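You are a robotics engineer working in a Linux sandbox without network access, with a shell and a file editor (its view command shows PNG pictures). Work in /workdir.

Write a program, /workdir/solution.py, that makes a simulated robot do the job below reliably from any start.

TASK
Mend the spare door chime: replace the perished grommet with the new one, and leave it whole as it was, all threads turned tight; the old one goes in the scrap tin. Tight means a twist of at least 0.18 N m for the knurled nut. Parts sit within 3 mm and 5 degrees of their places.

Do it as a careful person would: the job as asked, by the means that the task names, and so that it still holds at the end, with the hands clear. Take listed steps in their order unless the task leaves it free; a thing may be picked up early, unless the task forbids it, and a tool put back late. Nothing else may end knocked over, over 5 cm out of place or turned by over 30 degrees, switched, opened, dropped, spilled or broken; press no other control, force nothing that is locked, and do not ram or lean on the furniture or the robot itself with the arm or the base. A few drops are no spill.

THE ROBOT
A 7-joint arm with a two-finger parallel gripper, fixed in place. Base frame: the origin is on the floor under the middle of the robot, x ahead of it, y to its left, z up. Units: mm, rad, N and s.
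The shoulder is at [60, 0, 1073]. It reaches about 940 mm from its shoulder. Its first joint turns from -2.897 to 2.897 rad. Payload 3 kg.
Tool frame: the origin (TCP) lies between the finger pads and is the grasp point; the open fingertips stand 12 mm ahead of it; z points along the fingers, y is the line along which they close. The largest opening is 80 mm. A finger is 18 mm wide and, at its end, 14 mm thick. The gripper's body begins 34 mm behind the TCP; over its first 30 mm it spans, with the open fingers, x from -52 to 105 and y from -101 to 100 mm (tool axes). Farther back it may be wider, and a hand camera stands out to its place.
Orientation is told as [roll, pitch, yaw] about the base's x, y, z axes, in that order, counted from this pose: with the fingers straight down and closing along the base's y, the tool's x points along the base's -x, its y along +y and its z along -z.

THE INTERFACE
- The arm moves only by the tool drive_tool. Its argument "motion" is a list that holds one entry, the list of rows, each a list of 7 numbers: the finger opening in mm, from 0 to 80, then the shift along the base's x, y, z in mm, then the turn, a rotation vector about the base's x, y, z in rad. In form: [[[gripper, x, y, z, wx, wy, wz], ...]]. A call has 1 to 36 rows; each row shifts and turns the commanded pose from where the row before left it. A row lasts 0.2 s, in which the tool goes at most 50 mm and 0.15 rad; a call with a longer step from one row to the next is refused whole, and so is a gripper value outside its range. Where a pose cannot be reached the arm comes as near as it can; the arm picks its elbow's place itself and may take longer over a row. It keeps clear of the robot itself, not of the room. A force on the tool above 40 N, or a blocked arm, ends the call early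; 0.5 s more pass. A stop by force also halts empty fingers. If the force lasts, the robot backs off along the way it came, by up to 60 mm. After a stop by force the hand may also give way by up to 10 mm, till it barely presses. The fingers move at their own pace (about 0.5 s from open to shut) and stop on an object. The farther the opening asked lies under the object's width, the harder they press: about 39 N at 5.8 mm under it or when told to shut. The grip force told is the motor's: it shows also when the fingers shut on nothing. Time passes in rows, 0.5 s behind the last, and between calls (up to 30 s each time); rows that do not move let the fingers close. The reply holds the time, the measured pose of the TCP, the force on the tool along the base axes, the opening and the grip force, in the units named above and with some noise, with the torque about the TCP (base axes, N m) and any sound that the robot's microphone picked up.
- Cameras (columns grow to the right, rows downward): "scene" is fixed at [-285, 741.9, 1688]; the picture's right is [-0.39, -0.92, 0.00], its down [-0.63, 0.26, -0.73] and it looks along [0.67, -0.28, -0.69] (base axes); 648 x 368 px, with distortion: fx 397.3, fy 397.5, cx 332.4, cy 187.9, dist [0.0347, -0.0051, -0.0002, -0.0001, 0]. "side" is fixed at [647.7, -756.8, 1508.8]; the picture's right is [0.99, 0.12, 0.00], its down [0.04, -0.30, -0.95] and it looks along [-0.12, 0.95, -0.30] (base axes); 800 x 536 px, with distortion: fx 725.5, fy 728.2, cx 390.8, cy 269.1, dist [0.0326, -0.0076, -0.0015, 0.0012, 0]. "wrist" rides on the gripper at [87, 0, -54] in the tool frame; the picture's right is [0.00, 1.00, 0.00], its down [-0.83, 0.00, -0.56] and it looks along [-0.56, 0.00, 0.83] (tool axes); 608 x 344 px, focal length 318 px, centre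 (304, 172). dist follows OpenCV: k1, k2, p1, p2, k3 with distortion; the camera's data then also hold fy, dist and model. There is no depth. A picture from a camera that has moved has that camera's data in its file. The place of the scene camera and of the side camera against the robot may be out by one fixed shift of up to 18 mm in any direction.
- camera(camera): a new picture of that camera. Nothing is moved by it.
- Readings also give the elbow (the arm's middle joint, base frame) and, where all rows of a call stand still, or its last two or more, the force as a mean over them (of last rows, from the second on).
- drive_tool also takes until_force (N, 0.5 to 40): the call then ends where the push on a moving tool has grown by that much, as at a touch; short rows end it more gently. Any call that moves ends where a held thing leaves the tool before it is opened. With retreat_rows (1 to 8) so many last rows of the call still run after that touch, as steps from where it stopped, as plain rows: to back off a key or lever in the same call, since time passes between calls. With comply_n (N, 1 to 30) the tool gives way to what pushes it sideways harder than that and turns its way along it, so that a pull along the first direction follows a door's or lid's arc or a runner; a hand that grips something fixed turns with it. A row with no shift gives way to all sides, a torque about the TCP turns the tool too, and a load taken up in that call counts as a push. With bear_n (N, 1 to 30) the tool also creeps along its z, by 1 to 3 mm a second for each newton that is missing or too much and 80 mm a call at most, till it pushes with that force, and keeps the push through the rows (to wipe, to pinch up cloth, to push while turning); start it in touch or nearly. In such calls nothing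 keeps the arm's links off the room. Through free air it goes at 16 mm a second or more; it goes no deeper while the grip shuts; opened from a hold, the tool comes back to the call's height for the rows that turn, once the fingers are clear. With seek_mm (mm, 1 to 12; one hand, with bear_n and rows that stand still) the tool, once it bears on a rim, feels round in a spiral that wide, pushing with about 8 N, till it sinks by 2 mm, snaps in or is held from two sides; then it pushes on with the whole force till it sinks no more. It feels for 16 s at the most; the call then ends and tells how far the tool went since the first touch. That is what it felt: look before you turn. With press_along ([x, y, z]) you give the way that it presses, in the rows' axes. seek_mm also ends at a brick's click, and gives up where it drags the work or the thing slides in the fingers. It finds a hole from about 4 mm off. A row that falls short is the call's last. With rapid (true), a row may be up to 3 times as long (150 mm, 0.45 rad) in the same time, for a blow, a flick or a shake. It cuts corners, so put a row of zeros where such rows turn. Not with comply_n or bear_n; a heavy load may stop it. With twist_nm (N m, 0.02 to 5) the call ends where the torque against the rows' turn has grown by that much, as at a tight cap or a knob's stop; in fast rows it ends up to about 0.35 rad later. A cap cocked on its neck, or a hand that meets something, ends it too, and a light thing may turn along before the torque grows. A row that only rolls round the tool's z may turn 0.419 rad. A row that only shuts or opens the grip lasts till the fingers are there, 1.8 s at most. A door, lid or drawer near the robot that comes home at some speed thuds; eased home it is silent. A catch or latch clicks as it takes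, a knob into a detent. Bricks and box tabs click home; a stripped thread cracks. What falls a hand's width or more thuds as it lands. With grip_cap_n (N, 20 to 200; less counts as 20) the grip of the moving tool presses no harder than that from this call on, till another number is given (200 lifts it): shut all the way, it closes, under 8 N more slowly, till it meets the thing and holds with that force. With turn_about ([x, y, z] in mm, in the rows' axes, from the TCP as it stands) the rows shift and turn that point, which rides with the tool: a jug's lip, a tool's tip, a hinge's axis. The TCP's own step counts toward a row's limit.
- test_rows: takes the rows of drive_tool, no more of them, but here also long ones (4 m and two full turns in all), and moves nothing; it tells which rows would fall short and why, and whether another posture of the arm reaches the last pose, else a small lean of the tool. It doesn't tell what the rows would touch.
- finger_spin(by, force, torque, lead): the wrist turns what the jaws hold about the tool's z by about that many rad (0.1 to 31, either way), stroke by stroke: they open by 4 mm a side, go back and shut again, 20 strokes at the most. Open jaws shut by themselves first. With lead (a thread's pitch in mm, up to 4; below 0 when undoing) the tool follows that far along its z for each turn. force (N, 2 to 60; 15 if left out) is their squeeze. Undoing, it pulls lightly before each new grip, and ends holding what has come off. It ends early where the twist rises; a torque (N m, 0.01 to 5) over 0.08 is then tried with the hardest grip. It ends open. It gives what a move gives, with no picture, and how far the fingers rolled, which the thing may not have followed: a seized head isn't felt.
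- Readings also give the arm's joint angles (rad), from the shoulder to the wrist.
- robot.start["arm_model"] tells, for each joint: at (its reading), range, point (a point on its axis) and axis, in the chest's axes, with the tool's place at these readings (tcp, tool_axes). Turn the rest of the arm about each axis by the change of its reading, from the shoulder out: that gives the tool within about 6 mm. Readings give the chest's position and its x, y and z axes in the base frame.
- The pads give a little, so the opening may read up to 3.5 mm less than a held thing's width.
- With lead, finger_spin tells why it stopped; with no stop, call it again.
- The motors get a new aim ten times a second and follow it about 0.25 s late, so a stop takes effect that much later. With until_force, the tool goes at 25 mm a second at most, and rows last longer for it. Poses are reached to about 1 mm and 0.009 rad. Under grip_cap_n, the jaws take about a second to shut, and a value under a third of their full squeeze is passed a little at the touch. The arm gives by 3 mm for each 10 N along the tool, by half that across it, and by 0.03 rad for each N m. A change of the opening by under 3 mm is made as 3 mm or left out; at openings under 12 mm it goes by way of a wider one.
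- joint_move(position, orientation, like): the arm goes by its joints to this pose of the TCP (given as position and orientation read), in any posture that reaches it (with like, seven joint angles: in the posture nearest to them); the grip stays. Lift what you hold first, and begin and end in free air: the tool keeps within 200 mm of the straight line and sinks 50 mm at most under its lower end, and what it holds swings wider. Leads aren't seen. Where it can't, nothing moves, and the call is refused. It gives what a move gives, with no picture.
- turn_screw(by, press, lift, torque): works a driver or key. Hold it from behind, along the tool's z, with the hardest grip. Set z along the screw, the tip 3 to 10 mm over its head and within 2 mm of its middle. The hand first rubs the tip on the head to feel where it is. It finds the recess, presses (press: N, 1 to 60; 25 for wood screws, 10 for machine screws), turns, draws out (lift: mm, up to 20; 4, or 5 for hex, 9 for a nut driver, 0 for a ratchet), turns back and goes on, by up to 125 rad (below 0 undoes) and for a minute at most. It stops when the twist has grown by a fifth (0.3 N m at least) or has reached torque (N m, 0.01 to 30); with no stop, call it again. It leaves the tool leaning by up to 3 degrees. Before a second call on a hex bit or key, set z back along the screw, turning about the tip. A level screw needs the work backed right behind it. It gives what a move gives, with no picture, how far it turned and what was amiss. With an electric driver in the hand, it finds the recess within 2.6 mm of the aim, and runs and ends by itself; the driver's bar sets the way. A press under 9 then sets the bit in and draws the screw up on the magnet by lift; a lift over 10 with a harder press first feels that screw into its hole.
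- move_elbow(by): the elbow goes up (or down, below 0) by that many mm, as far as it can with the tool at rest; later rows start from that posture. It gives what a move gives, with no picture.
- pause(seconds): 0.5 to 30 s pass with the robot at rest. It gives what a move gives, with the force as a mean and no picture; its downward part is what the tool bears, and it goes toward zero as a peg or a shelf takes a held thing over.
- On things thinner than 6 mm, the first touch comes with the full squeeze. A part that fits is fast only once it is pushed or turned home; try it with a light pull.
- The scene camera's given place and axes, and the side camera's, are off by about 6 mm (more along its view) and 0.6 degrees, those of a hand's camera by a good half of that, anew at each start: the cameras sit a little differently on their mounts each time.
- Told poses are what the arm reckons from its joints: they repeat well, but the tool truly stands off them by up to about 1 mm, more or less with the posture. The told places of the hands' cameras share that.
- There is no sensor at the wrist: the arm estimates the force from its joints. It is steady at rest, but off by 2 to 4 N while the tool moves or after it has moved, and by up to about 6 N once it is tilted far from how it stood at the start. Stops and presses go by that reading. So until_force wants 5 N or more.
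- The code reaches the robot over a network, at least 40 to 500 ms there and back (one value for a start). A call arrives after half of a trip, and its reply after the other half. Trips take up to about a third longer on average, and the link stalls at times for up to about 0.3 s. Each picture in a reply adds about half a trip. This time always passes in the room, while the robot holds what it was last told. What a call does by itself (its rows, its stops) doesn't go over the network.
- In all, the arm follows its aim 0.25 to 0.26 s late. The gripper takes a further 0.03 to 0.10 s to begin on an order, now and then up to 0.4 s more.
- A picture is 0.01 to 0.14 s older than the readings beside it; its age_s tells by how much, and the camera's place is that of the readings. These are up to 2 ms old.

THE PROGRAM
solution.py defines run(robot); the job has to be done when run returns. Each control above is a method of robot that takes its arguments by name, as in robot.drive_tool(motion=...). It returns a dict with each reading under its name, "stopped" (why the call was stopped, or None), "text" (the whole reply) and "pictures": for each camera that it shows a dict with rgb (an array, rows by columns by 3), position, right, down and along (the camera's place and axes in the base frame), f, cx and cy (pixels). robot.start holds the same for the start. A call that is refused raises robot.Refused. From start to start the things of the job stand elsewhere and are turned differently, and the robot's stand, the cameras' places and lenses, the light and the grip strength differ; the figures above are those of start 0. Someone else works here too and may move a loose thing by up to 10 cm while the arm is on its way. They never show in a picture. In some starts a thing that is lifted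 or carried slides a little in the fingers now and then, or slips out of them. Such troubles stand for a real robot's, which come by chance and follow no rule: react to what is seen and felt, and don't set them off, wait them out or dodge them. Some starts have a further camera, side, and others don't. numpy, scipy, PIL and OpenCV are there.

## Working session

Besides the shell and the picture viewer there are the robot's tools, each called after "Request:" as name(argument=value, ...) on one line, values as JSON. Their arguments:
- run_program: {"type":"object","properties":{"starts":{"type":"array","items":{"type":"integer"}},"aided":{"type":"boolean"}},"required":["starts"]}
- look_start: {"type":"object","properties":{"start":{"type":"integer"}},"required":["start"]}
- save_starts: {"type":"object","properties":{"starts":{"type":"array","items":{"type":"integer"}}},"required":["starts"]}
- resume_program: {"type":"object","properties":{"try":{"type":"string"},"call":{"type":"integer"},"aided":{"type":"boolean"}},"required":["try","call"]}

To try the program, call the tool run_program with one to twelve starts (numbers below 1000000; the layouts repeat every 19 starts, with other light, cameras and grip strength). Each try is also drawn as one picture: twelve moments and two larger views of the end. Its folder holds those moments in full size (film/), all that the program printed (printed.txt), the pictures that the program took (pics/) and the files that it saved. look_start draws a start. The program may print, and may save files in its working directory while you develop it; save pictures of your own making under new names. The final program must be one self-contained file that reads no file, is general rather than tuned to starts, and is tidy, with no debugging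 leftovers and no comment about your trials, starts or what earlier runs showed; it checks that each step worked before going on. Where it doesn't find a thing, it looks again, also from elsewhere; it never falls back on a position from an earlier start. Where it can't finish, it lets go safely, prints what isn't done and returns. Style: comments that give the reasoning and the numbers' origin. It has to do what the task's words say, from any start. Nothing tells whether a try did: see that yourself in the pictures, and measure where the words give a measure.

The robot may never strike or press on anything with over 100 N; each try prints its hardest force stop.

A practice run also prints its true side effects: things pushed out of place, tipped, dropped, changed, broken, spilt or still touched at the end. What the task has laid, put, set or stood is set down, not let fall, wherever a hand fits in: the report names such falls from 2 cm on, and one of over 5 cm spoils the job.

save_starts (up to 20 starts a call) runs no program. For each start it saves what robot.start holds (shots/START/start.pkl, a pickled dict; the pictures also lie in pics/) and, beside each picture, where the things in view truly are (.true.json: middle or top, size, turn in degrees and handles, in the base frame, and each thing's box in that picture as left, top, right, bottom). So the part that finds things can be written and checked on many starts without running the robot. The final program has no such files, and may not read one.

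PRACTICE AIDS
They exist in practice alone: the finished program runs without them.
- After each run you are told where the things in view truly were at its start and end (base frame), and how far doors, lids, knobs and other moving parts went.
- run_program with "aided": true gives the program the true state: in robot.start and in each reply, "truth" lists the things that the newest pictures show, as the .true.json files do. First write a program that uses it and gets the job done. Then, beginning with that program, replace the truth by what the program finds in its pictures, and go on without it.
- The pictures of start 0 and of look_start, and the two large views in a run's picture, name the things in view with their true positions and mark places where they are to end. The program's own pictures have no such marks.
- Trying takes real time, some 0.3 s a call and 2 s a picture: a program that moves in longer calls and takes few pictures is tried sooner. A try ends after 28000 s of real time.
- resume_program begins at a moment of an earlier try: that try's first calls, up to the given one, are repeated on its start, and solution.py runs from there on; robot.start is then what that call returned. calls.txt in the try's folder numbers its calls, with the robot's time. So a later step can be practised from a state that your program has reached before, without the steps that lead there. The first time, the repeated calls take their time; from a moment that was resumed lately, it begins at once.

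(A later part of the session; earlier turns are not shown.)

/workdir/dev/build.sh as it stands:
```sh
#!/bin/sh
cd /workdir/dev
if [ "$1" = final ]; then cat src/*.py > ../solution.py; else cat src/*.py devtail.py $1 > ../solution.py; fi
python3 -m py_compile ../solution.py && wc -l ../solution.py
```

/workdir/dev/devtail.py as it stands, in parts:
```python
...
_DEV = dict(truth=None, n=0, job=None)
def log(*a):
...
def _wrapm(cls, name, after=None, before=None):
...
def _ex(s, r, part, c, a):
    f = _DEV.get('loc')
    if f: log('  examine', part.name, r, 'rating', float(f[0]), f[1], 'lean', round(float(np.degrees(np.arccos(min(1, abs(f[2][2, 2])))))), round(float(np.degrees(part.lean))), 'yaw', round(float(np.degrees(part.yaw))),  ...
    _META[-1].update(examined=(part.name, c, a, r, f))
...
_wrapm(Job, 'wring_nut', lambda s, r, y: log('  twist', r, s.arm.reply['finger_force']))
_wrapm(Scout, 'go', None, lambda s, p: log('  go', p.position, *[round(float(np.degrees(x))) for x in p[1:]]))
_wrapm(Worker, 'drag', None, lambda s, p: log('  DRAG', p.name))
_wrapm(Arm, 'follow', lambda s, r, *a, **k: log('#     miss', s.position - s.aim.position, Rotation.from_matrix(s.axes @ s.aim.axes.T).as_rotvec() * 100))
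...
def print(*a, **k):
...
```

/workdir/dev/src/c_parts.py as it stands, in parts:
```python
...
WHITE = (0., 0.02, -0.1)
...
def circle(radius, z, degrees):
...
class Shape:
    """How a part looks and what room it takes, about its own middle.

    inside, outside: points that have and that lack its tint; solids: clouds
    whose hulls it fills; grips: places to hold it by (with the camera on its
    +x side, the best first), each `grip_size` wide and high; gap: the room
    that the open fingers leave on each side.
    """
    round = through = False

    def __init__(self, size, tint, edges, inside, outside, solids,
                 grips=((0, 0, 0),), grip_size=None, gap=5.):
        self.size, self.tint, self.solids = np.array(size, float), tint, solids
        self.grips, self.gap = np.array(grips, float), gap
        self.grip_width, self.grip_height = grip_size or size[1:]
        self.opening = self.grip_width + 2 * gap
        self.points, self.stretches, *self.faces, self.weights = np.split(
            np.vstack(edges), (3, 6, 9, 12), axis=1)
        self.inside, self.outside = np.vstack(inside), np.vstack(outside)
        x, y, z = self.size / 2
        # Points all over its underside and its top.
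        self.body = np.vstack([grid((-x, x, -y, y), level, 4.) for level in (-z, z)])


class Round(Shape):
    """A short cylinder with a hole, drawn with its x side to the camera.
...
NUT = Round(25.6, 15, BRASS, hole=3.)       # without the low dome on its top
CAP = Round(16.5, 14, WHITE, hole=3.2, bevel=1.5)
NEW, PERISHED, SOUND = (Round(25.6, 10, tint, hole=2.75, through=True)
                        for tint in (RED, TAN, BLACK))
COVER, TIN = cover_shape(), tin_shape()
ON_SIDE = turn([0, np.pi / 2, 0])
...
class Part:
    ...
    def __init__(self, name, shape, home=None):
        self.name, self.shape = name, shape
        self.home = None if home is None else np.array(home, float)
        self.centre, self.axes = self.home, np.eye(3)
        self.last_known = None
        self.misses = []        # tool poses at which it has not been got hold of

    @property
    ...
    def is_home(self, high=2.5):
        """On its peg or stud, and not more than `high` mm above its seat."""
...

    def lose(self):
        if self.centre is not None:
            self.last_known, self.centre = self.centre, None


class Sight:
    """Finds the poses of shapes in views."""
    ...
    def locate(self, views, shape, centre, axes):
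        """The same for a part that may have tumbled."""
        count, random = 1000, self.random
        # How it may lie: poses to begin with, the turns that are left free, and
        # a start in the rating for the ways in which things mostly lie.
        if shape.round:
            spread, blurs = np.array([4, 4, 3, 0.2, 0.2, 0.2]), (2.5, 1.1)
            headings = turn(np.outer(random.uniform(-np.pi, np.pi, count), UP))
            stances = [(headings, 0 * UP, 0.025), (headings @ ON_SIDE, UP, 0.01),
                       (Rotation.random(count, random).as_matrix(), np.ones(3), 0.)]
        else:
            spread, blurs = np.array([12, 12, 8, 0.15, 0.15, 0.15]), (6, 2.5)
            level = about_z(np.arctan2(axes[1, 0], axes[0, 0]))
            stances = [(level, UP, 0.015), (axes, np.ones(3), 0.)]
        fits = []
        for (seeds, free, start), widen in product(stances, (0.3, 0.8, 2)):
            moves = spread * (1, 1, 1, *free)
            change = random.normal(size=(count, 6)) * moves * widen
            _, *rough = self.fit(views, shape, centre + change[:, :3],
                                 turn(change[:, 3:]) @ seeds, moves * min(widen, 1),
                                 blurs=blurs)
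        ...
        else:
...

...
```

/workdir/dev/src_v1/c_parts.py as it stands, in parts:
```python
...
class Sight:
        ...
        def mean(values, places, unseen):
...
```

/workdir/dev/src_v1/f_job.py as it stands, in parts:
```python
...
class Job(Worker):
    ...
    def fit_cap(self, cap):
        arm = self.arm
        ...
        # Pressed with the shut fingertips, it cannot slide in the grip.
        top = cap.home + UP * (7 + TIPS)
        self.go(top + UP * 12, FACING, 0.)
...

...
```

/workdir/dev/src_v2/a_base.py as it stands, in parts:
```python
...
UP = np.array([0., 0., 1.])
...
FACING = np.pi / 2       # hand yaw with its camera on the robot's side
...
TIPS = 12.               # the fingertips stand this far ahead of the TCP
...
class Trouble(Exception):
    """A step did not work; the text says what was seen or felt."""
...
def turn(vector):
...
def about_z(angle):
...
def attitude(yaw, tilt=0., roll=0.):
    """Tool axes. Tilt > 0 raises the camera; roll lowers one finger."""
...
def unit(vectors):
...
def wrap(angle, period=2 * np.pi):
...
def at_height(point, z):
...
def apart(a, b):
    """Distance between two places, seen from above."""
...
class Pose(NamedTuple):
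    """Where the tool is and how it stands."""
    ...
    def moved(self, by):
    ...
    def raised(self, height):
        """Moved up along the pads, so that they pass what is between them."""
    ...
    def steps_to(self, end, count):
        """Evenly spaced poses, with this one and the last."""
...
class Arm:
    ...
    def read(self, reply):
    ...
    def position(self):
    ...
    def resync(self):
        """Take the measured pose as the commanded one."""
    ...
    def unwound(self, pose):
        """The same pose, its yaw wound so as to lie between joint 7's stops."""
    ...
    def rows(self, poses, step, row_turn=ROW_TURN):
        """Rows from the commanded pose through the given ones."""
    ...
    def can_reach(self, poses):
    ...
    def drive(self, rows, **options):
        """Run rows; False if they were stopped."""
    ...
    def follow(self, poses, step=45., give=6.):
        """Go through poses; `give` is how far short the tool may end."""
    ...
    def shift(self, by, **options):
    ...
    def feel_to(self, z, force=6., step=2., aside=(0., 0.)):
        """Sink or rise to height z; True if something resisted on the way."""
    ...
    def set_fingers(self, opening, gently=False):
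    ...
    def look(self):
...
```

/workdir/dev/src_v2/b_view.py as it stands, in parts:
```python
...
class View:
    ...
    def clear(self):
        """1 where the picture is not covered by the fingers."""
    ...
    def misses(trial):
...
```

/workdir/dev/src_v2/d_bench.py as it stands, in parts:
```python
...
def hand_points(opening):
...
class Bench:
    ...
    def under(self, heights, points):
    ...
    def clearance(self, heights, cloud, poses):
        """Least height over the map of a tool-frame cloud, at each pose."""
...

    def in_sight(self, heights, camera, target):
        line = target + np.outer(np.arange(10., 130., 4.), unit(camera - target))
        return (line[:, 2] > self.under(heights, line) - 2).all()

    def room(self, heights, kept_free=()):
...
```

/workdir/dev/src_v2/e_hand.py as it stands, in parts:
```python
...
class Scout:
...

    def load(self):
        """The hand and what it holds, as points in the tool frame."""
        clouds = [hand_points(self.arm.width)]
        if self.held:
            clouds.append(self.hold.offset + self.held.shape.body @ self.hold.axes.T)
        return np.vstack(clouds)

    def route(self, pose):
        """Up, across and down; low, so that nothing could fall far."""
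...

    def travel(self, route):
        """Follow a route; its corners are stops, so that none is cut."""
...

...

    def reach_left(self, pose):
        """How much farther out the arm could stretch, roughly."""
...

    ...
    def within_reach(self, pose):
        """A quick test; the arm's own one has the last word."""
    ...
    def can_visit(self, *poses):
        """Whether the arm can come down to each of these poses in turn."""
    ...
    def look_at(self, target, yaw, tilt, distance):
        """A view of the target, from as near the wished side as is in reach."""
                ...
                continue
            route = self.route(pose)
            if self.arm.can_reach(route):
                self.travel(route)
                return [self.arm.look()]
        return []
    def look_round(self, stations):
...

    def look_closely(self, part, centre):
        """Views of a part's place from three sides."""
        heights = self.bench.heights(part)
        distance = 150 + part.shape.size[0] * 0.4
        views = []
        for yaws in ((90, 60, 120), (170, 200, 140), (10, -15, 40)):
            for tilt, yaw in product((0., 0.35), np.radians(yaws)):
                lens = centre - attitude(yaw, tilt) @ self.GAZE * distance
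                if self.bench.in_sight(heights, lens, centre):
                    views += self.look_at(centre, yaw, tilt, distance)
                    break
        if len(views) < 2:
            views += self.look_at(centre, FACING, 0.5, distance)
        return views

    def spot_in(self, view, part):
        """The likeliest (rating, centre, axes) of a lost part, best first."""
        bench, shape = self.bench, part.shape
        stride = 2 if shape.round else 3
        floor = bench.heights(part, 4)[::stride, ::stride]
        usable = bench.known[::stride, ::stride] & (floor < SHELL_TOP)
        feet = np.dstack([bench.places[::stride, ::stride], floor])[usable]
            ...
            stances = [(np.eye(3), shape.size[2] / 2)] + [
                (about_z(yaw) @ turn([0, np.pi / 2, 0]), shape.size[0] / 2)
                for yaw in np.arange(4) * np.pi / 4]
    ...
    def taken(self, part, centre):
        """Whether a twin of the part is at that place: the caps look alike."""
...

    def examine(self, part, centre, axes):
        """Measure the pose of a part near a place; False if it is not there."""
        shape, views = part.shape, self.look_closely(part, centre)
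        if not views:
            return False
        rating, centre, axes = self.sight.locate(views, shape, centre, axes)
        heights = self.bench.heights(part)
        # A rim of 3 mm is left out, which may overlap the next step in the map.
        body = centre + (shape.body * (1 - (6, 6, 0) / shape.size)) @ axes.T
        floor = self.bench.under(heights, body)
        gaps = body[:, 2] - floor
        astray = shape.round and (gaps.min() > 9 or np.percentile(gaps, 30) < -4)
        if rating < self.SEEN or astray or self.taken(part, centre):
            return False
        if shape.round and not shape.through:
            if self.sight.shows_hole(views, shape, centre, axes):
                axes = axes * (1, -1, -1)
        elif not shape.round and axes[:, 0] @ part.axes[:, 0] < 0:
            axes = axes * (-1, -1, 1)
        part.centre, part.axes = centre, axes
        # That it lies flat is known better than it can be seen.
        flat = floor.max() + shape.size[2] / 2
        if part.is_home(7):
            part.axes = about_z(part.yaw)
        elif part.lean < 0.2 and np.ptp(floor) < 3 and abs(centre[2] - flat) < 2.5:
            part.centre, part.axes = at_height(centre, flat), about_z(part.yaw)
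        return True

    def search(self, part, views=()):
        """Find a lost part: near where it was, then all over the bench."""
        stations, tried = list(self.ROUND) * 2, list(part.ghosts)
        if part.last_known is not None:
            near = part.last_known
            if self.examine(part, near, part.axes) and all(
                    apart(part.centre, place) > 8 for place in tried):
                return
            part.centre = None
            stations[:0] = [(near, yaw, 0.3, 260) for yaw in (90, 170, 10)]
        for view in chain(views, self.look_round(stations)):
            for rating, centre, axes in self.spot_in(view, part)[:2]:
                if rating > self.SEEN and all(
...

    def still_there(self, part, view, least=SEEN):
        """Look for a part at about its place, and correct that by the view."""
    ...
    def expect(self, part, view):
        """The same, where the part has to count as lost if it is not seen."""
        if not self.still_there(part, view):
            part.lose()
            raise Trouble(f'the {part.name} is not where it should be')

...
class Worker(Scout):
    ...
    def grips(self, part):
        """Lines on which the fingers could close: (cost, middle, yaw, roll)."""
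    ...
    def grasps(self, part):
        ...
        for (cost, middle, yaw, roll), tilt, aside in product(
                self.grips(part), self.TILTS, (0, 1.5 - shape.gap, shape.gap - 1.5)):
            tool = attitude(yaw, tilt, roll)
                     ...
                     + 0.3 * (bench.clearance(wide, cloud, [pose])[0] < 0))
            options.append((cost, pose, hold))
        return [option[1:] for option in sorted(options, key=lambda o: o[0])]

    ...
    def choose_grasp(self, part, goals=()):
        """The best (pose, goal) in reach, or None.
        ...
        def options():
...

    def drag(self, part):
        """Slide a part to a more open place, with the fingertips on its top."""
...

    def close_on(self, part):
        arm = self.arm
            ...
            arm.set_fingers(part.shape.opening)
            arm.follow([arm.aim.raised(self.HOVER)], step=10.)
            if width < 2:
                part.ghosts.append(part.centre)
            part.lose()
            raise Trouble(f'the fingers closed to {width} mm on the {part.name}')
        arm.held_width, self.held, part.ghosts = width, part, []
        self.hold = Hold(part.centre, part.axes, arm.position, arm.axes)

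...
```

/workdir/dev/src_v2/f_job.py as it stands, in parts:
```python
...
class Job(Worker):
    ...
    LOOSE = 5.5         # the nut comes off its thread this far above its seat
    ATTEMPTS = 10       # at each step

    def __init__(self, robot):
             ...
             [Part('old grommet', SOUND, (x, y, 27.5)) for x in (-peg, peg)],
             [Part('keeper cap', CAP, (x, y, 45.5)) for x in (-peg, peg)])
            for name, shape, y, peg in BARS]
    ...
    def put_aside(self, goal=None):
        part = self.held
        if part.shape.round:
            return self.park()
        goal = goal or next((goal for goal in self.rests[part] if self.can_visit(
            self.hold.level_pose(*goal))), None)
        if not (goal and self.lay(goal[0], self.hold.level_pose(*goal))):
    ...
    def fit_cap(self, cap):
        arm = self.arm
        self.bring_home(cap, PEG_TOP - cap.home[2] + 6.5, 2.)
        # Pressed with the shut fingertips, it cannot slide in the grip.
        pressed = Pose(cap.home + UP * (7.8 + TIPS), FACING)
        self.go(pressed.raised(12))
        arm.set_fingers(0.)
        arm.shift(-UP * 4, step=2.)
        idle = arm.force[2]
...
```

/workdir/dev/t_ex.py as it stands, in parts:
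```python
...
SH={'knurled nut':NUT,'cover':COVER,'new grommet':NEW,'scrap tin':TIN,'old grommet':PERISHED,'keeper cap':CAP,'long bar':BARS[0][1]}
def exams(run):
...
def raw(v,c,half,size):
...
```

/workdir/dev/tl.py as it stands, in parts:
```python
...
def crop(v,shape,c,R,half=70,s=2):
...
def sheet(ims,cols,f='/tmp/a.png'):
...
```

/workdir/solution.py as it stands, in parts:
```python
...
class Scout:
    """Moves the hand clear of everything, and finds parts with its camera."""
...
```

```bash
cd /workdir/dev; python3 - <<'EOF'
from t_ex import *
import pickle
out=pickle.load(open('/tmp/e25.pkl','rb'))
for run,n,nm,nv,r,c,A,t,g,_ in out:
    if t is None or np.linalg.norm(t[0]-c)>4 or (nm=='keeper cap' and r<.7): print(run,n,nm,nv,round(r,2),c.round(),t and (t[0].round(),t[2]),g.round())
E=exams('025_start7'); ims=[]
for n in (596,631):
    e=[e for e in E if e['n']==n][0]; o=[o for o in out if o[0]=='025_start7' and o[1]==n][0]
    ims+=[raw(v,e['true'][0],30,240) for v in e['views']]+[crop(v,CAP,o[5],o[6],30,4) for v in e['views']]
sheet(ims,6)
EOF
```

```text
025_start11 170 keeper cap 3 0.69 [ -83. -111.   21.] (array([ -83., -110.,   20.]), 90) [-94. -91.  18.]
025_start11 637 new grommet 3 0.8 [-46. -43.  28.] None [-46. -42.  28.]
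025_start11 665 long bar 3 0.63 [-25. -86.  15.] None [-12. -73.  16.]
025_start11 683 long bar 3 0.64 [-18. -94.  16.] None [-17. -94.  15.]
025_start7 219 keeper cap 3 0.58 [ 72. -78.  19.] (array([ 72., -79.,  18.]), 0) [ 79. -91.  18.]
025_start7 300 new grommet 3 0.14 [ 167. -114.   16.] (array([ 272., -156.,    4.]), 0) [ 197. -165.    5.]
025_start7 596 keeper cap 3 0.68 [ 141. -115.    8.] (array([ 141., -114.,    6.]), 0) [117. -98.  18.]
025_start7 615 keeper cap 3 0.63 [106. -85.  12.] (array([ 141., -114.,    6.]), 0) [106. -85.  13.]
```

View /tmp/a.png

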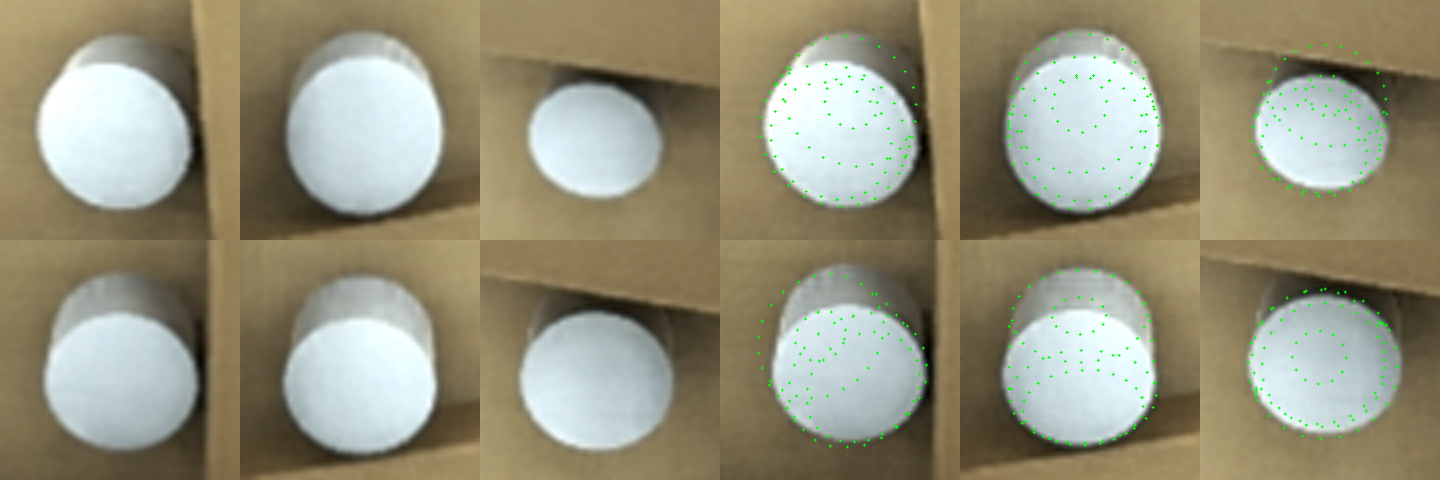

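```bash
cd /workdir/dev; cat > t_ex5.py <<'EOF'
from t_ex import *
import sys, pickle
F=[]
_fit=Sight.fit
def fit(s,*a,**k):
    r=_fit(s,*a,**k); F.append(r); return r
Sight.fit=fit
for run in sys.argv[2:]:
    seen=[]
    for e in exams(run):
        t=e['true']
        if t is None or not any(o in e['name'] for o in sys.argv[1].split(',')) or np.linalg.norm(t[0]-e['guess'][0])>20: continue
        if any(np.allclose(t[0],k,atol=1) for k in seen): continue
        seen.append(t[0]); F.clear()
        r,c,A=e['sight'].locate(e['views'],SH[e['name']],*e['guess'])
        R=np.array([f[0] for f in F[1::2]]).reshape(-1,3)
        print(run[4:],e['n'],e['name'][-6:],'true',t[2],t[0].round().astype(int),'stances',(R*100).round().astype(int).tolist(),'lean',round(np.degrees(np.arccos(A[2,2]))))
EOF
python3 t_ex5.py cap,nut,bar 025_start11 025_start2 > /tmp/o1 2>&1 & python3 t_ex5.py cap,nut,bar 025_start7 025_start12 024_start14 > /tmp/o2 2>&1; wait; cat /tmp/o1 /tmp/o2
```

```text
start11 203 er cap true 90 [ -83 -110   20] stances [[66, 66, 66], [78, 78, 78], [77, 77, 77]] lean 90
start11 266 er cap true 87 [ -85 -111   20] stances [[66, 66, 66], [79, 79, 79], [80, 80, 78]] lean 90
start11 333 er cap true 87 [ -90 -110   20] stances [[67, 67, 67], [79, 79, 79], [67, 78, 79]] lean 90
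start11 374 er cap true 87 [ -96 -110   20] stances [[60, 60, 60], [73, 73, 73], [73, 73, 73]] lean 90
start11 414 er cap true 87 [ -95 -114   20] stances [[66, 66, 66], [79, 79, 79], [79, 79, 79]] lean 90
start11 454 er cap true 87 [ -97 -115   20] stances [[62, 62, 62], [75, 75, 75], [75, 75, 75]] lean 90
start11 719 ng bar true 180 [  0 -42  36] stances [[68, 68, 68], [68, 68, 68]] lean 0
start11 911 er cap true 87 [-168 -170    8] stances [[64, 64, 64], [74, 74, 74], [74, 73, 66]] lean 90
start11 941 er cap true 0 [-166 -177    7] stances [[72, 72, 72], [62, 63, 62], [73, 73, 73]] lean 0
start11 1013 er cap true 0 [-46 -42  46] stances [[75, 75, 75], [66, 66, 66], [75, 75, 75]] lean 0
start11 1059 er cap true 0 [ 46 -42  46] stances [[75, 75, 75], [63, 64, 64], [75, 75, 75]] lean 0
start11 1353 ed nut true 0 [ 0  0 84] stances [[68, 68, 68], [56, 56, 56], [68, 68, 68]] lean 0
start2 270 ng bar true 0 [ -8 -86  15] stances [[65, 65, 65], [65, 65, 65]] lean 0
start2 304 ng bar true 0 [  1 -89  15] stances [[64, 64, 64], [64, 64, 64]] lean 0
start2 566 ng bar true 0 [  2 -85  15] stances [[64, 64, 64], [65, 65, 65]] lean 0
start2 628 ng bar true 0 [  2 -95  15] stances [[64, 64, 64], [64, 64, 64]] lean 0
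/workdir/dev/t_ex5.py:17: RuntimeWarning: invalid value encountered in arccos
  print(run[4:],e['n'],e['name'][-6:],'true',t[2],t[0].round().astype(int),'stances',(R*100).round().astype(int).tolist(),'lean',round(np.degrees(np.arccos(A[2,2]))))
start7 219 er cap true 0 [ 72 -79  18] stances [[58, 58, 58], [49, 54, 57], [54, 56, 57]] lean 0
start7 515 ng bar true 0 [  0 -43  35] stances [[65, 65, 65], [65, 65, 64]] lean 0
start7 569 er cap true 0 [-45 -42  45] stances [[73, 73, 73], [65, 65, 65], [74, 74, 74]] lean 0
start7 631 er cap true 0 [ 141 -114    6] stances [[72, 72, 72], [67, 67, 67], [76, 76, 76]] lean 23
start12 109 ed nut true 0 [-31 -11  83] stances [[65, 65, 65], [55, 55, 55], [61, 66, 66]] lean 0
start12 381 ng bar true 0 [-26 -92  14] stances [[66, 66, 66], [66, 66, 66]] lean 0
start12 425 ng bar true 0 [ -33 -118   26] stances [[64, 64, 64], [64, 64, 64]] lean 0
Traceback (most recent call last):
  File "/workdir/dev/t_ex5.py", line 17, in <module>
    print(run[4:],e['n'],e['name'][-6:],'true',t[2],t[0].round().astype(int),'stances',(R*100).round().astype(int).tolist(),'lean',round(np.degrees(np.arccos(A[2,2]))))
                                                                                                                                   ~~~~~^^^^^^^^^^^^^^^^^^^^^^^^^^^^^^^
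ValueError: cannot convert float NaN to integer
```

```bash
cd /workdir/dev; cat > ed.py <<'EOF'
def sub(f, a, b):
    s = open(f).read()
    assert s.count(a) == 1, (f, a[:60], s.count(a))
    open(f, 'w').write(s.replace(a, b))
def between(f, a, b, new):
    s = open(f).read()
    assert s.count(a) == 1, (f, a[:60], s.count(a))
    i = s.index(a); j = s.index(b, i)
    open(f, 'w').write(s[:i] + new + s[j:])
A, B, C, D, E, F = ('src/' + n + '.py' for n in ('a_base', 'b_view', 'c_parts', 'd_bench', 'e_hand', 'f_job'))
EOF
python3 - <<'EOF'
from ed import *
sub(C, '''(headings, 0 * UP, 0.025), (headings @ ON_SIDE, UP, 0.01),''', '''(headings, 0 * UP, 0.05), (headings @ ON_SIDE, UP, 0.03),''')
sub(C, 'product(stances, (0.3, 0.8, 2))', 'product(stances, (0.4, 1.5))')
sub(C, '''    def lose(self):
''', '''    def misses_near(self, centre):
        return [pose for pose, place in self.misses if apart(place, centre) < 12]

    def lose(self):
''')
sub(C, '''        self.misses = []        # tool poses at which it has not been got hold of
''', '''        self.misses = []        # (tool pose, its centre) of grasps that failed
''')
sub(C, '''    round = through = False
''', '''    round = through = False
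    sure = 0.58         # a rating that nothing else on the bench comes up to
''')
sub(C, '''CAP = Round(16.5, 14, WHITE, hole=3.2, bevel=1.5)
''', '''CAP = Round(16.5, 14, WHITE, hole=3.2, bevel=1.5)
CAP.sure = 0.7      # the label and the cover are as white as it is
''')

sub(D, '''    def in_sight(self, heights, camera, target):
        line = target + np.outer(np.arange(10., 130., 4.), unit(camera - target))
        return (line[:, 2] > self.under(heights, line) - 2).all()
''', '''    def in_sight(self, heights, camera, targets):
        """The share of the targets that nothing hides from a camera."""
        lines = targets + np.arange(8., 130., 4.)[:, None, None] * unit(camera - targets)
        return (lines[..., 2] > self.under(heights, lines) - 2).all(0).mean()
''')

between(E, '    def load(self):', '    def route(self', '''    def load(self):
        """The hand and what it holds, as points in the tool frame."""
        if not self.held:       # at any opening
            return np.vstack([hand_points(opening) for opening in (0., 26., 53., 80.)])
        return np.vstack([hand_points(self.arm.width),
                          self.hold.offset + self.held.shape.body @ self.hold.axes.T])

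''')
between(E, '    def travel(self', '    def reach_left', '''    def travel(self, poses):
        """Follow one leg of a route; it ends in a stop, so no corner is cut."""
        change = abs(poses[-1].values - self.arm.aim.values)
        if change[:3].max() > 0.2 or change[3:].max() > 0.002:
            self.arm.follow(poses, step=20. if self.held else 45.)

    def go(self, pose, opening=None):
        """Go to a pose; the fingers are set while they are high above it."""
        route = self.route(pose)
        self.travel(route[:1])
        self.travel(route[1:-1])
        if opening is not None:
            self.arm.set_fingers(opening)
        self.travel(route[-1:])

''')
sub(E, '''            route = self.route(pose)
            if self.arm.can_reach(route):
                self.travel(route)
''', '''            if self.arm.can_reach(self.route(pose)):
                self.go(pose)
''')
between(E, '    def look_closely', '    def spot_in', '''    def look_closely(self, part, centre):
        """Views of a part's place from three sides, as little hidden as may be."""
        heights = self.bench.heights(part)
        distance = 150 + part.shape.size[0] * 0.4
        rim = centre + circle(min(part.shape.size[1] / 2, 13), 0, np.arange(0, 360, 45))

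        def shown(angles):
            lens = centre - attitude(*angles) @ self.GAZE * distance
            return self.bench.in_sight(heights, lens, rim)

        views = []
        for yaws in ((90, 60, 120), (170, 200, 140), (10, -15, 40)):
            best = max(((yaw, tilt) for tilt in (0., 0.2, 0.35)
                        for yaw in np.radians(yaws)), key=shown)
            if shown(best) > 0.5:
                views += self.look_at(centre, *best, distance)
        if len(views) < 2:
            views += self.look_at(centre, FACING, 0.5, distance)
        return views

''')
sub(E, '(about_z(yaw) @ turn([0, np.pi / 2, 0]), shape.size[0] / 2)', '(about_z(yaw) @ ON_SIDE, shape.size[0] / 2)')
between(E, '    def examine(self', '    def still_there', '''    def examine(self, part, centre, axes):
        """Measure the pose of a part near a place; its rating, or 0 if unseen."""
        shape, views = part.shape, self.look_closely(part, centre)
        if not views:
            return 0.
        rating, centre, axes = self.sight.locate(views, shape, centre, axes)
        # A rim of 3 mm is left out, which may overlap the next step in the map.
        body = centre + (shape.body * (1 - (6, 6, 0) / shape.size)) @ axes.T
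        floor = self.bench.under(self.bench.heights(part), body)
        gaps = body[:, 2] - floor
        astray = shape.round and (gaps.min() > 9 or np.percentile(gaps, 30) < -4)
        if rating < self.SEEN or astray or self.taken(part, centre):
            return 0.
        if not shape.round and axes[:, 0] @ part.axes[:, 0] < 0:
            axes = axes * (-1, -1, 1)
        part.centre, part.axes = centre, axes
        # That it rests on what is under it is known better than it can be seen.
        flat = floor.max() + shape.size[2] / 2
        if part.is_home(7):
            part.axes = about_z(part.yaw)
        elif part.slant < 0.1 and abs(centre[2] - flat) < 2.5:
            part.centre = at_height(centre, flat)
        return rating

    def likely_poses(self, part, views):
        """Where a lost part may be: near where it was, then all over the bench."""
        stations, tried = list(self.ROUND), []
        if part.last_known is not None:
            yield part.last_known, part.axes
            stations[:0] = [(part.last_known, yaw, 0.3, 260) for yaw in (90, 170, 10)]
        for view in chain(views, self.look_round(stations)):
            for rating, centre, axes in self.spot_in(view, part)[:2]:
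                if rating > self.SEEN and all(
                        apart(centre, place) > 8 for place in tried):
                    tried.append(centre)
                    yield centre, axes

    def search(self, part, views=()):
        """Find a lost part; if no place is beyond doubt, the best one counts."""
        found = []
        for pose in self.likely_poses(part, views):
            rating = self.examine(part, *pose)
            if rating:
                # What the fingers have not found there may be something else.
                rating -= 0.03 * len(part.misses_near(part.centre))
                if rating > part.shape.sure:
                    return
                found.append((rating, part.centre, part.axes))
                part.centre = None
        if not found:
            raise Trouble(f'the {part.name} is nowhere to be seen')
        _, part.centre, part.axes = max(found, key=lambda fit: fit[0])

''')
sub(E, '''        if not self.still_there(part, view):
            part.lose()
''', '''        # If it was missed and then found at one place, that is hard to see into.
        hidden = part.last_known is not None and apart(part.last_known, part.centre) < 3
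        if not (self.still_there(part, view) or hidden):
            part.lose()
''')
sub(E, '(0, 1.5 - shape.gap, shape.gap - 1.5)):', '(0, 2.5 - shape.gap, shape.gap - 2.5)):')
sub(E, '''            options.append((cost, pose, hold))
''', '''            # A grasp that has failed is better not made again.
            cost += sum(apart(miss.position, pose.position) < 7 and abs(
                wrap(miss.yaw - yaw, np.pi)) < 0.4 for miss, _ in part.misses)
            options.append((cost, pose, hold))
''')
between(E, '    def drag(self', '    def close_on', '''    def ways_out(self, part):
        """(cost, shift) for the ways in which a part could be slid, best first."""
        bench, shape = self.bench, part.shape
        heights, wide = bench.heights(part), bench.heights(part, 2)
        inner = part.centre + (shape.body * (1 - (4, 4, 0) / shape.size)) @ part.axes.T
        floor = bench.under(heights, inner)
        cloud = hand_points(shape.opening) + UP * (shape.grip_height / 2 - TIPS)
        hands = np.array([middle + cloud @ attitude(yaw).T
                          for _, middle, yaw, _ in self.grips(part)])
        ways = []
        for heading in np.arange(16) * np.pi / 8:
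            for length in (4, 7, 10, 13, 16, 20, 24, 28, 32, 36, 40):
                way = about_z(heading)[:, 0] * length
                there = bench.under(heights, inner + way)
                if (there > np.maximum(inner[:, 2] + 1, floor)).any():  # uphill
                    break
                # How far the best of its grips there would be from a full one.
                lack = (bench.under(wide, hands + way) - hands[..., 2]).max(1).min()
                ways.append((lack + floor.max() - there.max() + 0.05 * length
                             + 2 * (length < 10), way))
        return sorted(ways, key=lambda option: option[0])

    def drag(self, part):
        """Slide a part to a more open place, with the fingertips on its top."""
        arm, body = self.arm, part.body
        heights, cloud, presses = self.bench.heights(part), hand_points(0.), []
        for (cost, way), grip, yaw, tilt in product(
                self.ways_out(part)[:6], part.shape.grips,
                np.arange(12) * np.pi / 6, (0., 0.3, 0.6)):
            middle = part.centre + part.axes @ grip
            top = body[np.linalg.norm((body - middle)[:, :2], axis=1) < 12, 2].max()
            pose = Pose(at_height(middle, top + TIPS), yaw, tilt)
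            gap = self.bench.clearance(
                heights, cloud, pose.steps_to(pose.moved(way), 4)).min()
            if gap > -1 and self.within_reach(pose):
                presses.append((cost + tilt + 0.1 * np.linalg.norm(grip)
                                - 0.3 * min(gap, 10), pose, way))
        for _, pose, way in sorted(presses, key=lambda option: option[0])[:12]:
            if self.can_visit(pose, pose.moved(way)):
                self.go(pose.raised(20), 0.)
                arm.feel_to(pose.position[2] - 10)
                arm.drive(arm.rows([arm.aim.moved(way)], 2.), bear_n=7)
                arm.resync()
                part.centre = part.centre + way
                arm.shift(UP * 25, step=5.)
                return

    def give_up_grasp(self, part, why):
        """Back away from a part, which is to be looked at anew."""
        part.misses.append((self.arm.aim, part.centre))
        part.lose()
        self.arm.feel_to(self.arm.position[2] + self.HOVER, force=20., step=5.)
        raise Trouble(why)

    def reach_for(self, part, goals=()):
        """Bring the open fingers round a part; gives the goal chosen."""
        arm = self.arm
        for _ in range(3):
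            choice = self.choose_grasp(part, goals)
            stubborn = len(part.misses_near(part.centre)) % 3 == 2
            if not part.is_home(7) and (stubborn or not choice):
                self.drag(part)
                choice = None
            if not choice:
                self.give_up_grasp(part, f'the {part.name} lay where it is hard to take')
            pose, goal = choice
            self.go(pose.raised(self.HOVER), part.shape.opening)
            expected = part.centre
            self.expect(part, arm.look())
            if apart(part.centre, expected) < 3:
                break
        pose = arm.unwound(pose.moved(part.centre - expected))
        if arm.feel_to(pose.position[2] + 15, step=5., aside=(
                pose.raised(15).position - arm.aim.position)[:2]) or arm.feel_to(
                pose.position[2], step=4., aside=(pose.position - arm.aim.position)[:2]):
            if arm.position[2] > pose.position[2] + 2.5:
                self.give_up_grasp(part, f'a finger met something beside the {part.name}')
            arm.shift(UP * 0.5)
        # Much of it is hidden now; if it has gone, the grip will tell.
        self.still_there(part, arm.look(), 0.42)
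        return goal

''')
sub(E, '''            arm.follow([arm.aim.raised(self.HOVER)], step=10.)
            if width < 2:
                part.ghosts.append(part.centre)
            part.lose()
            raise Trouble(f'the fingers closed to {width} mm on the {part.name}')
        arm.held_width, self.held, part.ghosts = width, part, []
''', '''            self.give_up_grasp(part, f'the fingers closed to {width} mm on the {part.name}')
        arm.held_width, self.held, part.misses = width, part, []
''')

sub(F, '(x, y, 45.5)', '(x, y, 46.2)')
sub(F, 'cap.home[2] + 6.5, 2.)', 'cap.home[2] + 7, 1.5)')
sub(F, 'UP * (7.8 + TIPS)', 'UP * (7 + TIPS)')
sub(F, '''        self.go(pressed.raised(12))
        arm.set_fingers(0.)
''', '''        self.go(pressed.raised(12), 0.)
''')
sub(F, 'ATTEMPTS = 10 ', 'ATTEMPTS = 15 ')
sub(F, '''        if self.held:
            self.put_aside()
''', '''        part = self.held
        if part:        # it may not have sat in the fingers as was thought
            self.put_aside()
            part.lose()
''')
EOF
grep -n "def sample" -A12 src/b_view.py
```

```text
5:def sample(image, pixels):
6-    """Interpolated values at (column, row) places; zero outside the image."""
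7-    flat = pixels.reshape(-1, 2).astype(np.float32)
8-    grid = np.resize(flat, (len(flat) // 1024 + 1, 1024, 2))
9-    values = cv2.remap(image, grid, None, cv2.INTER_LINEAR)
10-    depth = image.shape[2:]
11-    return values.reshape(-1, *depth)[:len(flat)].reshape(
12-        pixels.shape[:-1] + depth)
13-
14-
15-def finger_points(opening):
16-    """Corners of the two fingers in the tool frame."""
17-    # (z, half width, thickness): a finger grows thicker towards its root.
```

```bash
cd /workdir/runs/025_start12; grep -n "stopped\|force" log.txt | grep -v until_force | head -5 | cut -c1-250; n=$(grep -n '!!.*N' log.txt | head -1 | cut -d: -f1); echo $n; sed -n "$((n-12)),$((n+2))p" log.txt | cut -c1-210
```

```text
97:# 84 finger  t 142.6 [ 0.5  0.4 90.1] F [0.4, 1.6, 0.6] Tz 0.1 w 39.4 {'by': -12.6, 'lead': np.float64(-1.0), 'force': 45} fingers rolled: -12.601 | strokes: 5
101:# 87 finger  t 201.6 [ 0.5  0.2 93.3] F [-0.3, 1.7, 1.2] Tz 0.13 w 40.6 {'by': -12.6, 'lead': np.float64(-1.0), 'force': 25} fingers rolled: -12.601 | strokes: 5
105:# 90 finger  t 257.9 [ 0.3  0.1 99.8] F [0.2, 1.7, -0.5] Tz -0.04 w 25.4 {'by': -12.6, 'lead': np.float64(-1.0), 'force': 25} fingers rolled: -12.601 | strokes: 5 | stopped: it has come off its thread and is still held
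236:# 187 drive_ 7 t 374.3 [-67.1 -22.7 103.9] F [-0.6, -0.1, 3.3] Tz 0.09 w 0.0  stops so far: 1, the hardest at 40 N | stopped in row 4: the force on the tool passed its limit at 40 N (the readings are from after the stop); the commanded pose is no
548:# 411 drive_ 3 t 624.6 [ -61.6 -133.    56.8] F [-0.5, -0.8, 1.1] Tz -0.08 w 0.0  stops so far: 1, the hardest at 40 N | stopped in row 3: the held thing left the tool; the commanded pose is now the measured one
838
# 626 drive_ 1 t 877.2 [-199.9  -71.8   94.8] F [-1.4, 0.9, 1.7] Tz -0.09 w 36.0  stops so far: 1, the hardest at 40 N
# 627 camera wrist
  examine old grommet True rating 0.58 [-215.77  -73.92    4.48] lean 6 0 yaw 6 true-est [-0.1 -0.8 -0.1] tilt 0 yaw 0
  go [-215.77  -73.92   47.8 ] 30 0 0
# 629 drive_ 3 t 880.1 [-214.6  -73.9   48.4] F [-0.1, 0.1, 2.6] Tz 0.16 w 36.0  stops so far: 1, the hardest at 40 N
#     miss [1.21 0.05 0.6 ] [ 0.2  -0.35 -0.42]
# 630 drive_ 2 t 881.1 [-215.2  -74.1   48.1] F [-0.5, -0.2, 2.4] Tz 0.18 w 36.0 {'grip_cap_n': 200} stops so far: 1, the hardest at 40 N
# 631 drive_ 1 t 881.9 [-215.2  -74.1   48.1] F [-0.4, -0.2, 2.4] Tz 0.18 w 36.0  stops so far: 1, the hardest at 40 N
# 632 camera wrist
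  still old grommet False rating 0.29 [-214.4   -73.97    5.  ] true-est [-1.4 -0.8 -0.6] tilt 0 yaw 0
!! put the old grommet in the tin: the old grommet is not where it should be
# 633 drive_ 31 t 888.9 [-214.6  -73.9  200.2] F [-1.2, -0.8, 0.7] Tz 0.14 w 36.0 {'until_force': 15.0} stops so far: 1, the hardest at 40 N
!! Not done: put the old grommet in the tin; fit the new grommet; put the tone bar back; press the first keeper cap on; press the second keeper cap on; put the cover back; screw the nut on tight
```

```bash
cd /workdir/runs/025_start12; sed -n "222,242p" log.txt | cut -c1-190
```

```text
  still knurled nut True rating 0.65 [-30.8  -10.94  82.5 ] true-est [ 0.2 -0.1  0.9] tilt 0 yaw -30
# 179 drive_ 1 t 366.1 [-30.7 -11.4 102.8] F [-0.4, 1.5, 1.9] Tz 0.13 w 35.8  
#     miss [ 0.08 -0.42  0.  ] [-0.37 -0.25 -0.18]
# 180 drive_ 4 t 367.5 [-30.5 -10.7  88.1] F [-0.5, 0.7, 2.9] Tz 0.12 w 35.8 {'until_force': 6.0} 
# 181 drive_ 1 t 368.3 [-30.5 -10.7  88. ] F [-0.4, 0.7, 2.9] Tz 0.13 w 35.8  
# 182 camera wrist
  still knurled nut True rating 0.61 [-30.87 -11.4   82.5 ] true-est [0.3 0.3 0.9] tilt 0 yaw -30
# 183 drive_ 2 t 369.7 [-30.6 -10.6  88. ] F [-0.3, 0.8, 3.0] Tz 0.12 w 25.4 {'grip_cap_n': 200} 
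# 184 drive_ 7 t 371.7 [-30.2 -10.9 107.5] F [-0.6, 1.2, 1.5] Tz 0.01 w 25.4  
#     miss [ 0.58  0.08 -0.3 ] [-0.37 -0.25 -0.18]
  go [-167.6   -59.31   31.  ] 60 0 0
# 186 drive_ 1 t 372.7 [-30.2 -10.9 107.2] F [-0.5, 1.2, 1.5] Tz 0.01 w 25.4  
#     miss [ 0.58  0.08 -0.6 ] [-0.37 -0.25 -0.18]
  INJECT knurled nut 0 from [-30.8  -10.94 107.8 ] to [-167.6   -59.31   31.  ]
# 187 drive_ 7 t 374.3 [-67.1 -22.7 103.9] F [-0.6, -0.1, 3.3] Tz 0.09 w 0.0  stops so far: 1, the hardest at 40 N | stopped in row 4: the force on the tool passed its limit at 40 N (the rea
!! lift the cover off: the knurled nut slipped out of the fingers
# 188 drive_ 13 t 377.5 [-66.5 -22.4 168.3] F [-0.9, 1.4, -0.5] Tz 0.09 w 0.0 {'until_force': 15.0} stops so far: 1, the hardest at 40 N
# 189 drive_ 1 t 378.3 [-66.5 -22.4 168.1] F [-1.0, 1.4, -0.6] Tz 0.1 w 0.0 {'until_force': 15.0} stops so far: 1, the hardest at 40 N
# 191 drive_ 6 t 380.2 [-67.   -7.9 157.3] F [-1.0, -0.2, 2.3] Tz 0.04 w 0.0  stops so far: 1, the hardest at 40 N
#     miss [ 0.52  0.84 -0.3 ] [-0.2  -0.2   0.06]
# 192 drive_ 1 t 381.0 [-67.1  -7.9 157.4] F [-1.1, -0.2, 2.2] Tz 0.04 w 0.0  stops so far: 1, the hardest at 40 N
```

```bash
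cd /workdir/dev; python3 - <<'EOF'
from ed import *
sub(E, '''        if arm.feel_to(pose.position[2] + 15, step=5., aside=(
                pose.raised(15).position - arm.aim.position)[:2]) or arm.feel_to(
                pose.position[2], step=4., aside=(pose.position - arm.aim.position)[:2]):
''', '''        arm.follow([pose.raised(15)], step=10.)
        if arm.feel_to(pose.position[2], step=4.,
                       aside=(pose.position - arm.aim.position)[:2]):
''')
sub('devtail.py', "lambda s, p: log('  go',", "lambda s, p, *a: log('  go',")
sub('devtail.py', "log('  examine', part.name, r, 'rating'", "log('  examine', part.name, bool(r), 'rating'")
sub('devtail.py', "_wrapm(Worker, 'drag', None, lambda s, p: log('  DRAG', p.name))", "_wrapm(Worker, 'drag', lambda s, r, p: log('  DRAGGED', p.name, p.centre), lambda s, p: log('  DRAG', p.name, p.centre))")
EOF
cat > inject.py <<'EOF'

# ---- DEV: drops on purpose
_INJ = dict(done=set(), armed=False, rng=None)
_INJ_P = {'keeper cap': .7, 'knurled nut': .7, 'long bar': .9, 'cover': .5, 'new grommet': .5, 'old grommet': .5}
_go = Scout.go
def _go2(s, pose, opening=None):
    if _INJ['rng'] is None: _INJ['rng'] = np.random.default_rng(int(s.robot.start['pictures']['scene']['rgb'].astype(int).sum()) + _INJ_SEED)
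    key = _DEV.get('task'), s.held and s.held.name
    if s.held and key not in _INJ['done'] and apart(s.arm.position, pose.position) > 30:
        _INJ['done'].add(key)
        if _INJ['rng'].random() < _INJ_P[s.held.name]:
            arm = s.arm; route = s.route(pose)
            arm.follow(route[:1], step=20.)
            rows = arm.rows(route[1:-1], 20.)
            k = int(_INJ['rng'].integers(0, max(1, len(rows) - 1)))
            rows = rows[:k + 2]
            for r in rows[k:]: r[0] = arm.width + 10
            rows += [[arm.width + 10] + [0.] * 6] + [[0.] * 7] * 4
            log('  INJECT', s.held.name, k, 'from', route[0].position, 'to', route[-1].position)
            rep = s.robot.drive_tool(motion=[rows[-36:]]); arm.read(rep); arm.resync()
            if arm.width > 3: arm.read(s.robot.drive_tool(motion=[[[0.] * 7] * 4]))
            if arm.width < arm.held_width - 8:
                arm.held_width = None
                raise Slipped
    _go(s, pose, opening)
Scout.go = _go2
_INJ_SEED = 0
EOF
./build.sh inject.py; python3 -m pyflakes ../solution.py 2>/dev/null | head
```

```text
2019 ../solution.py
```

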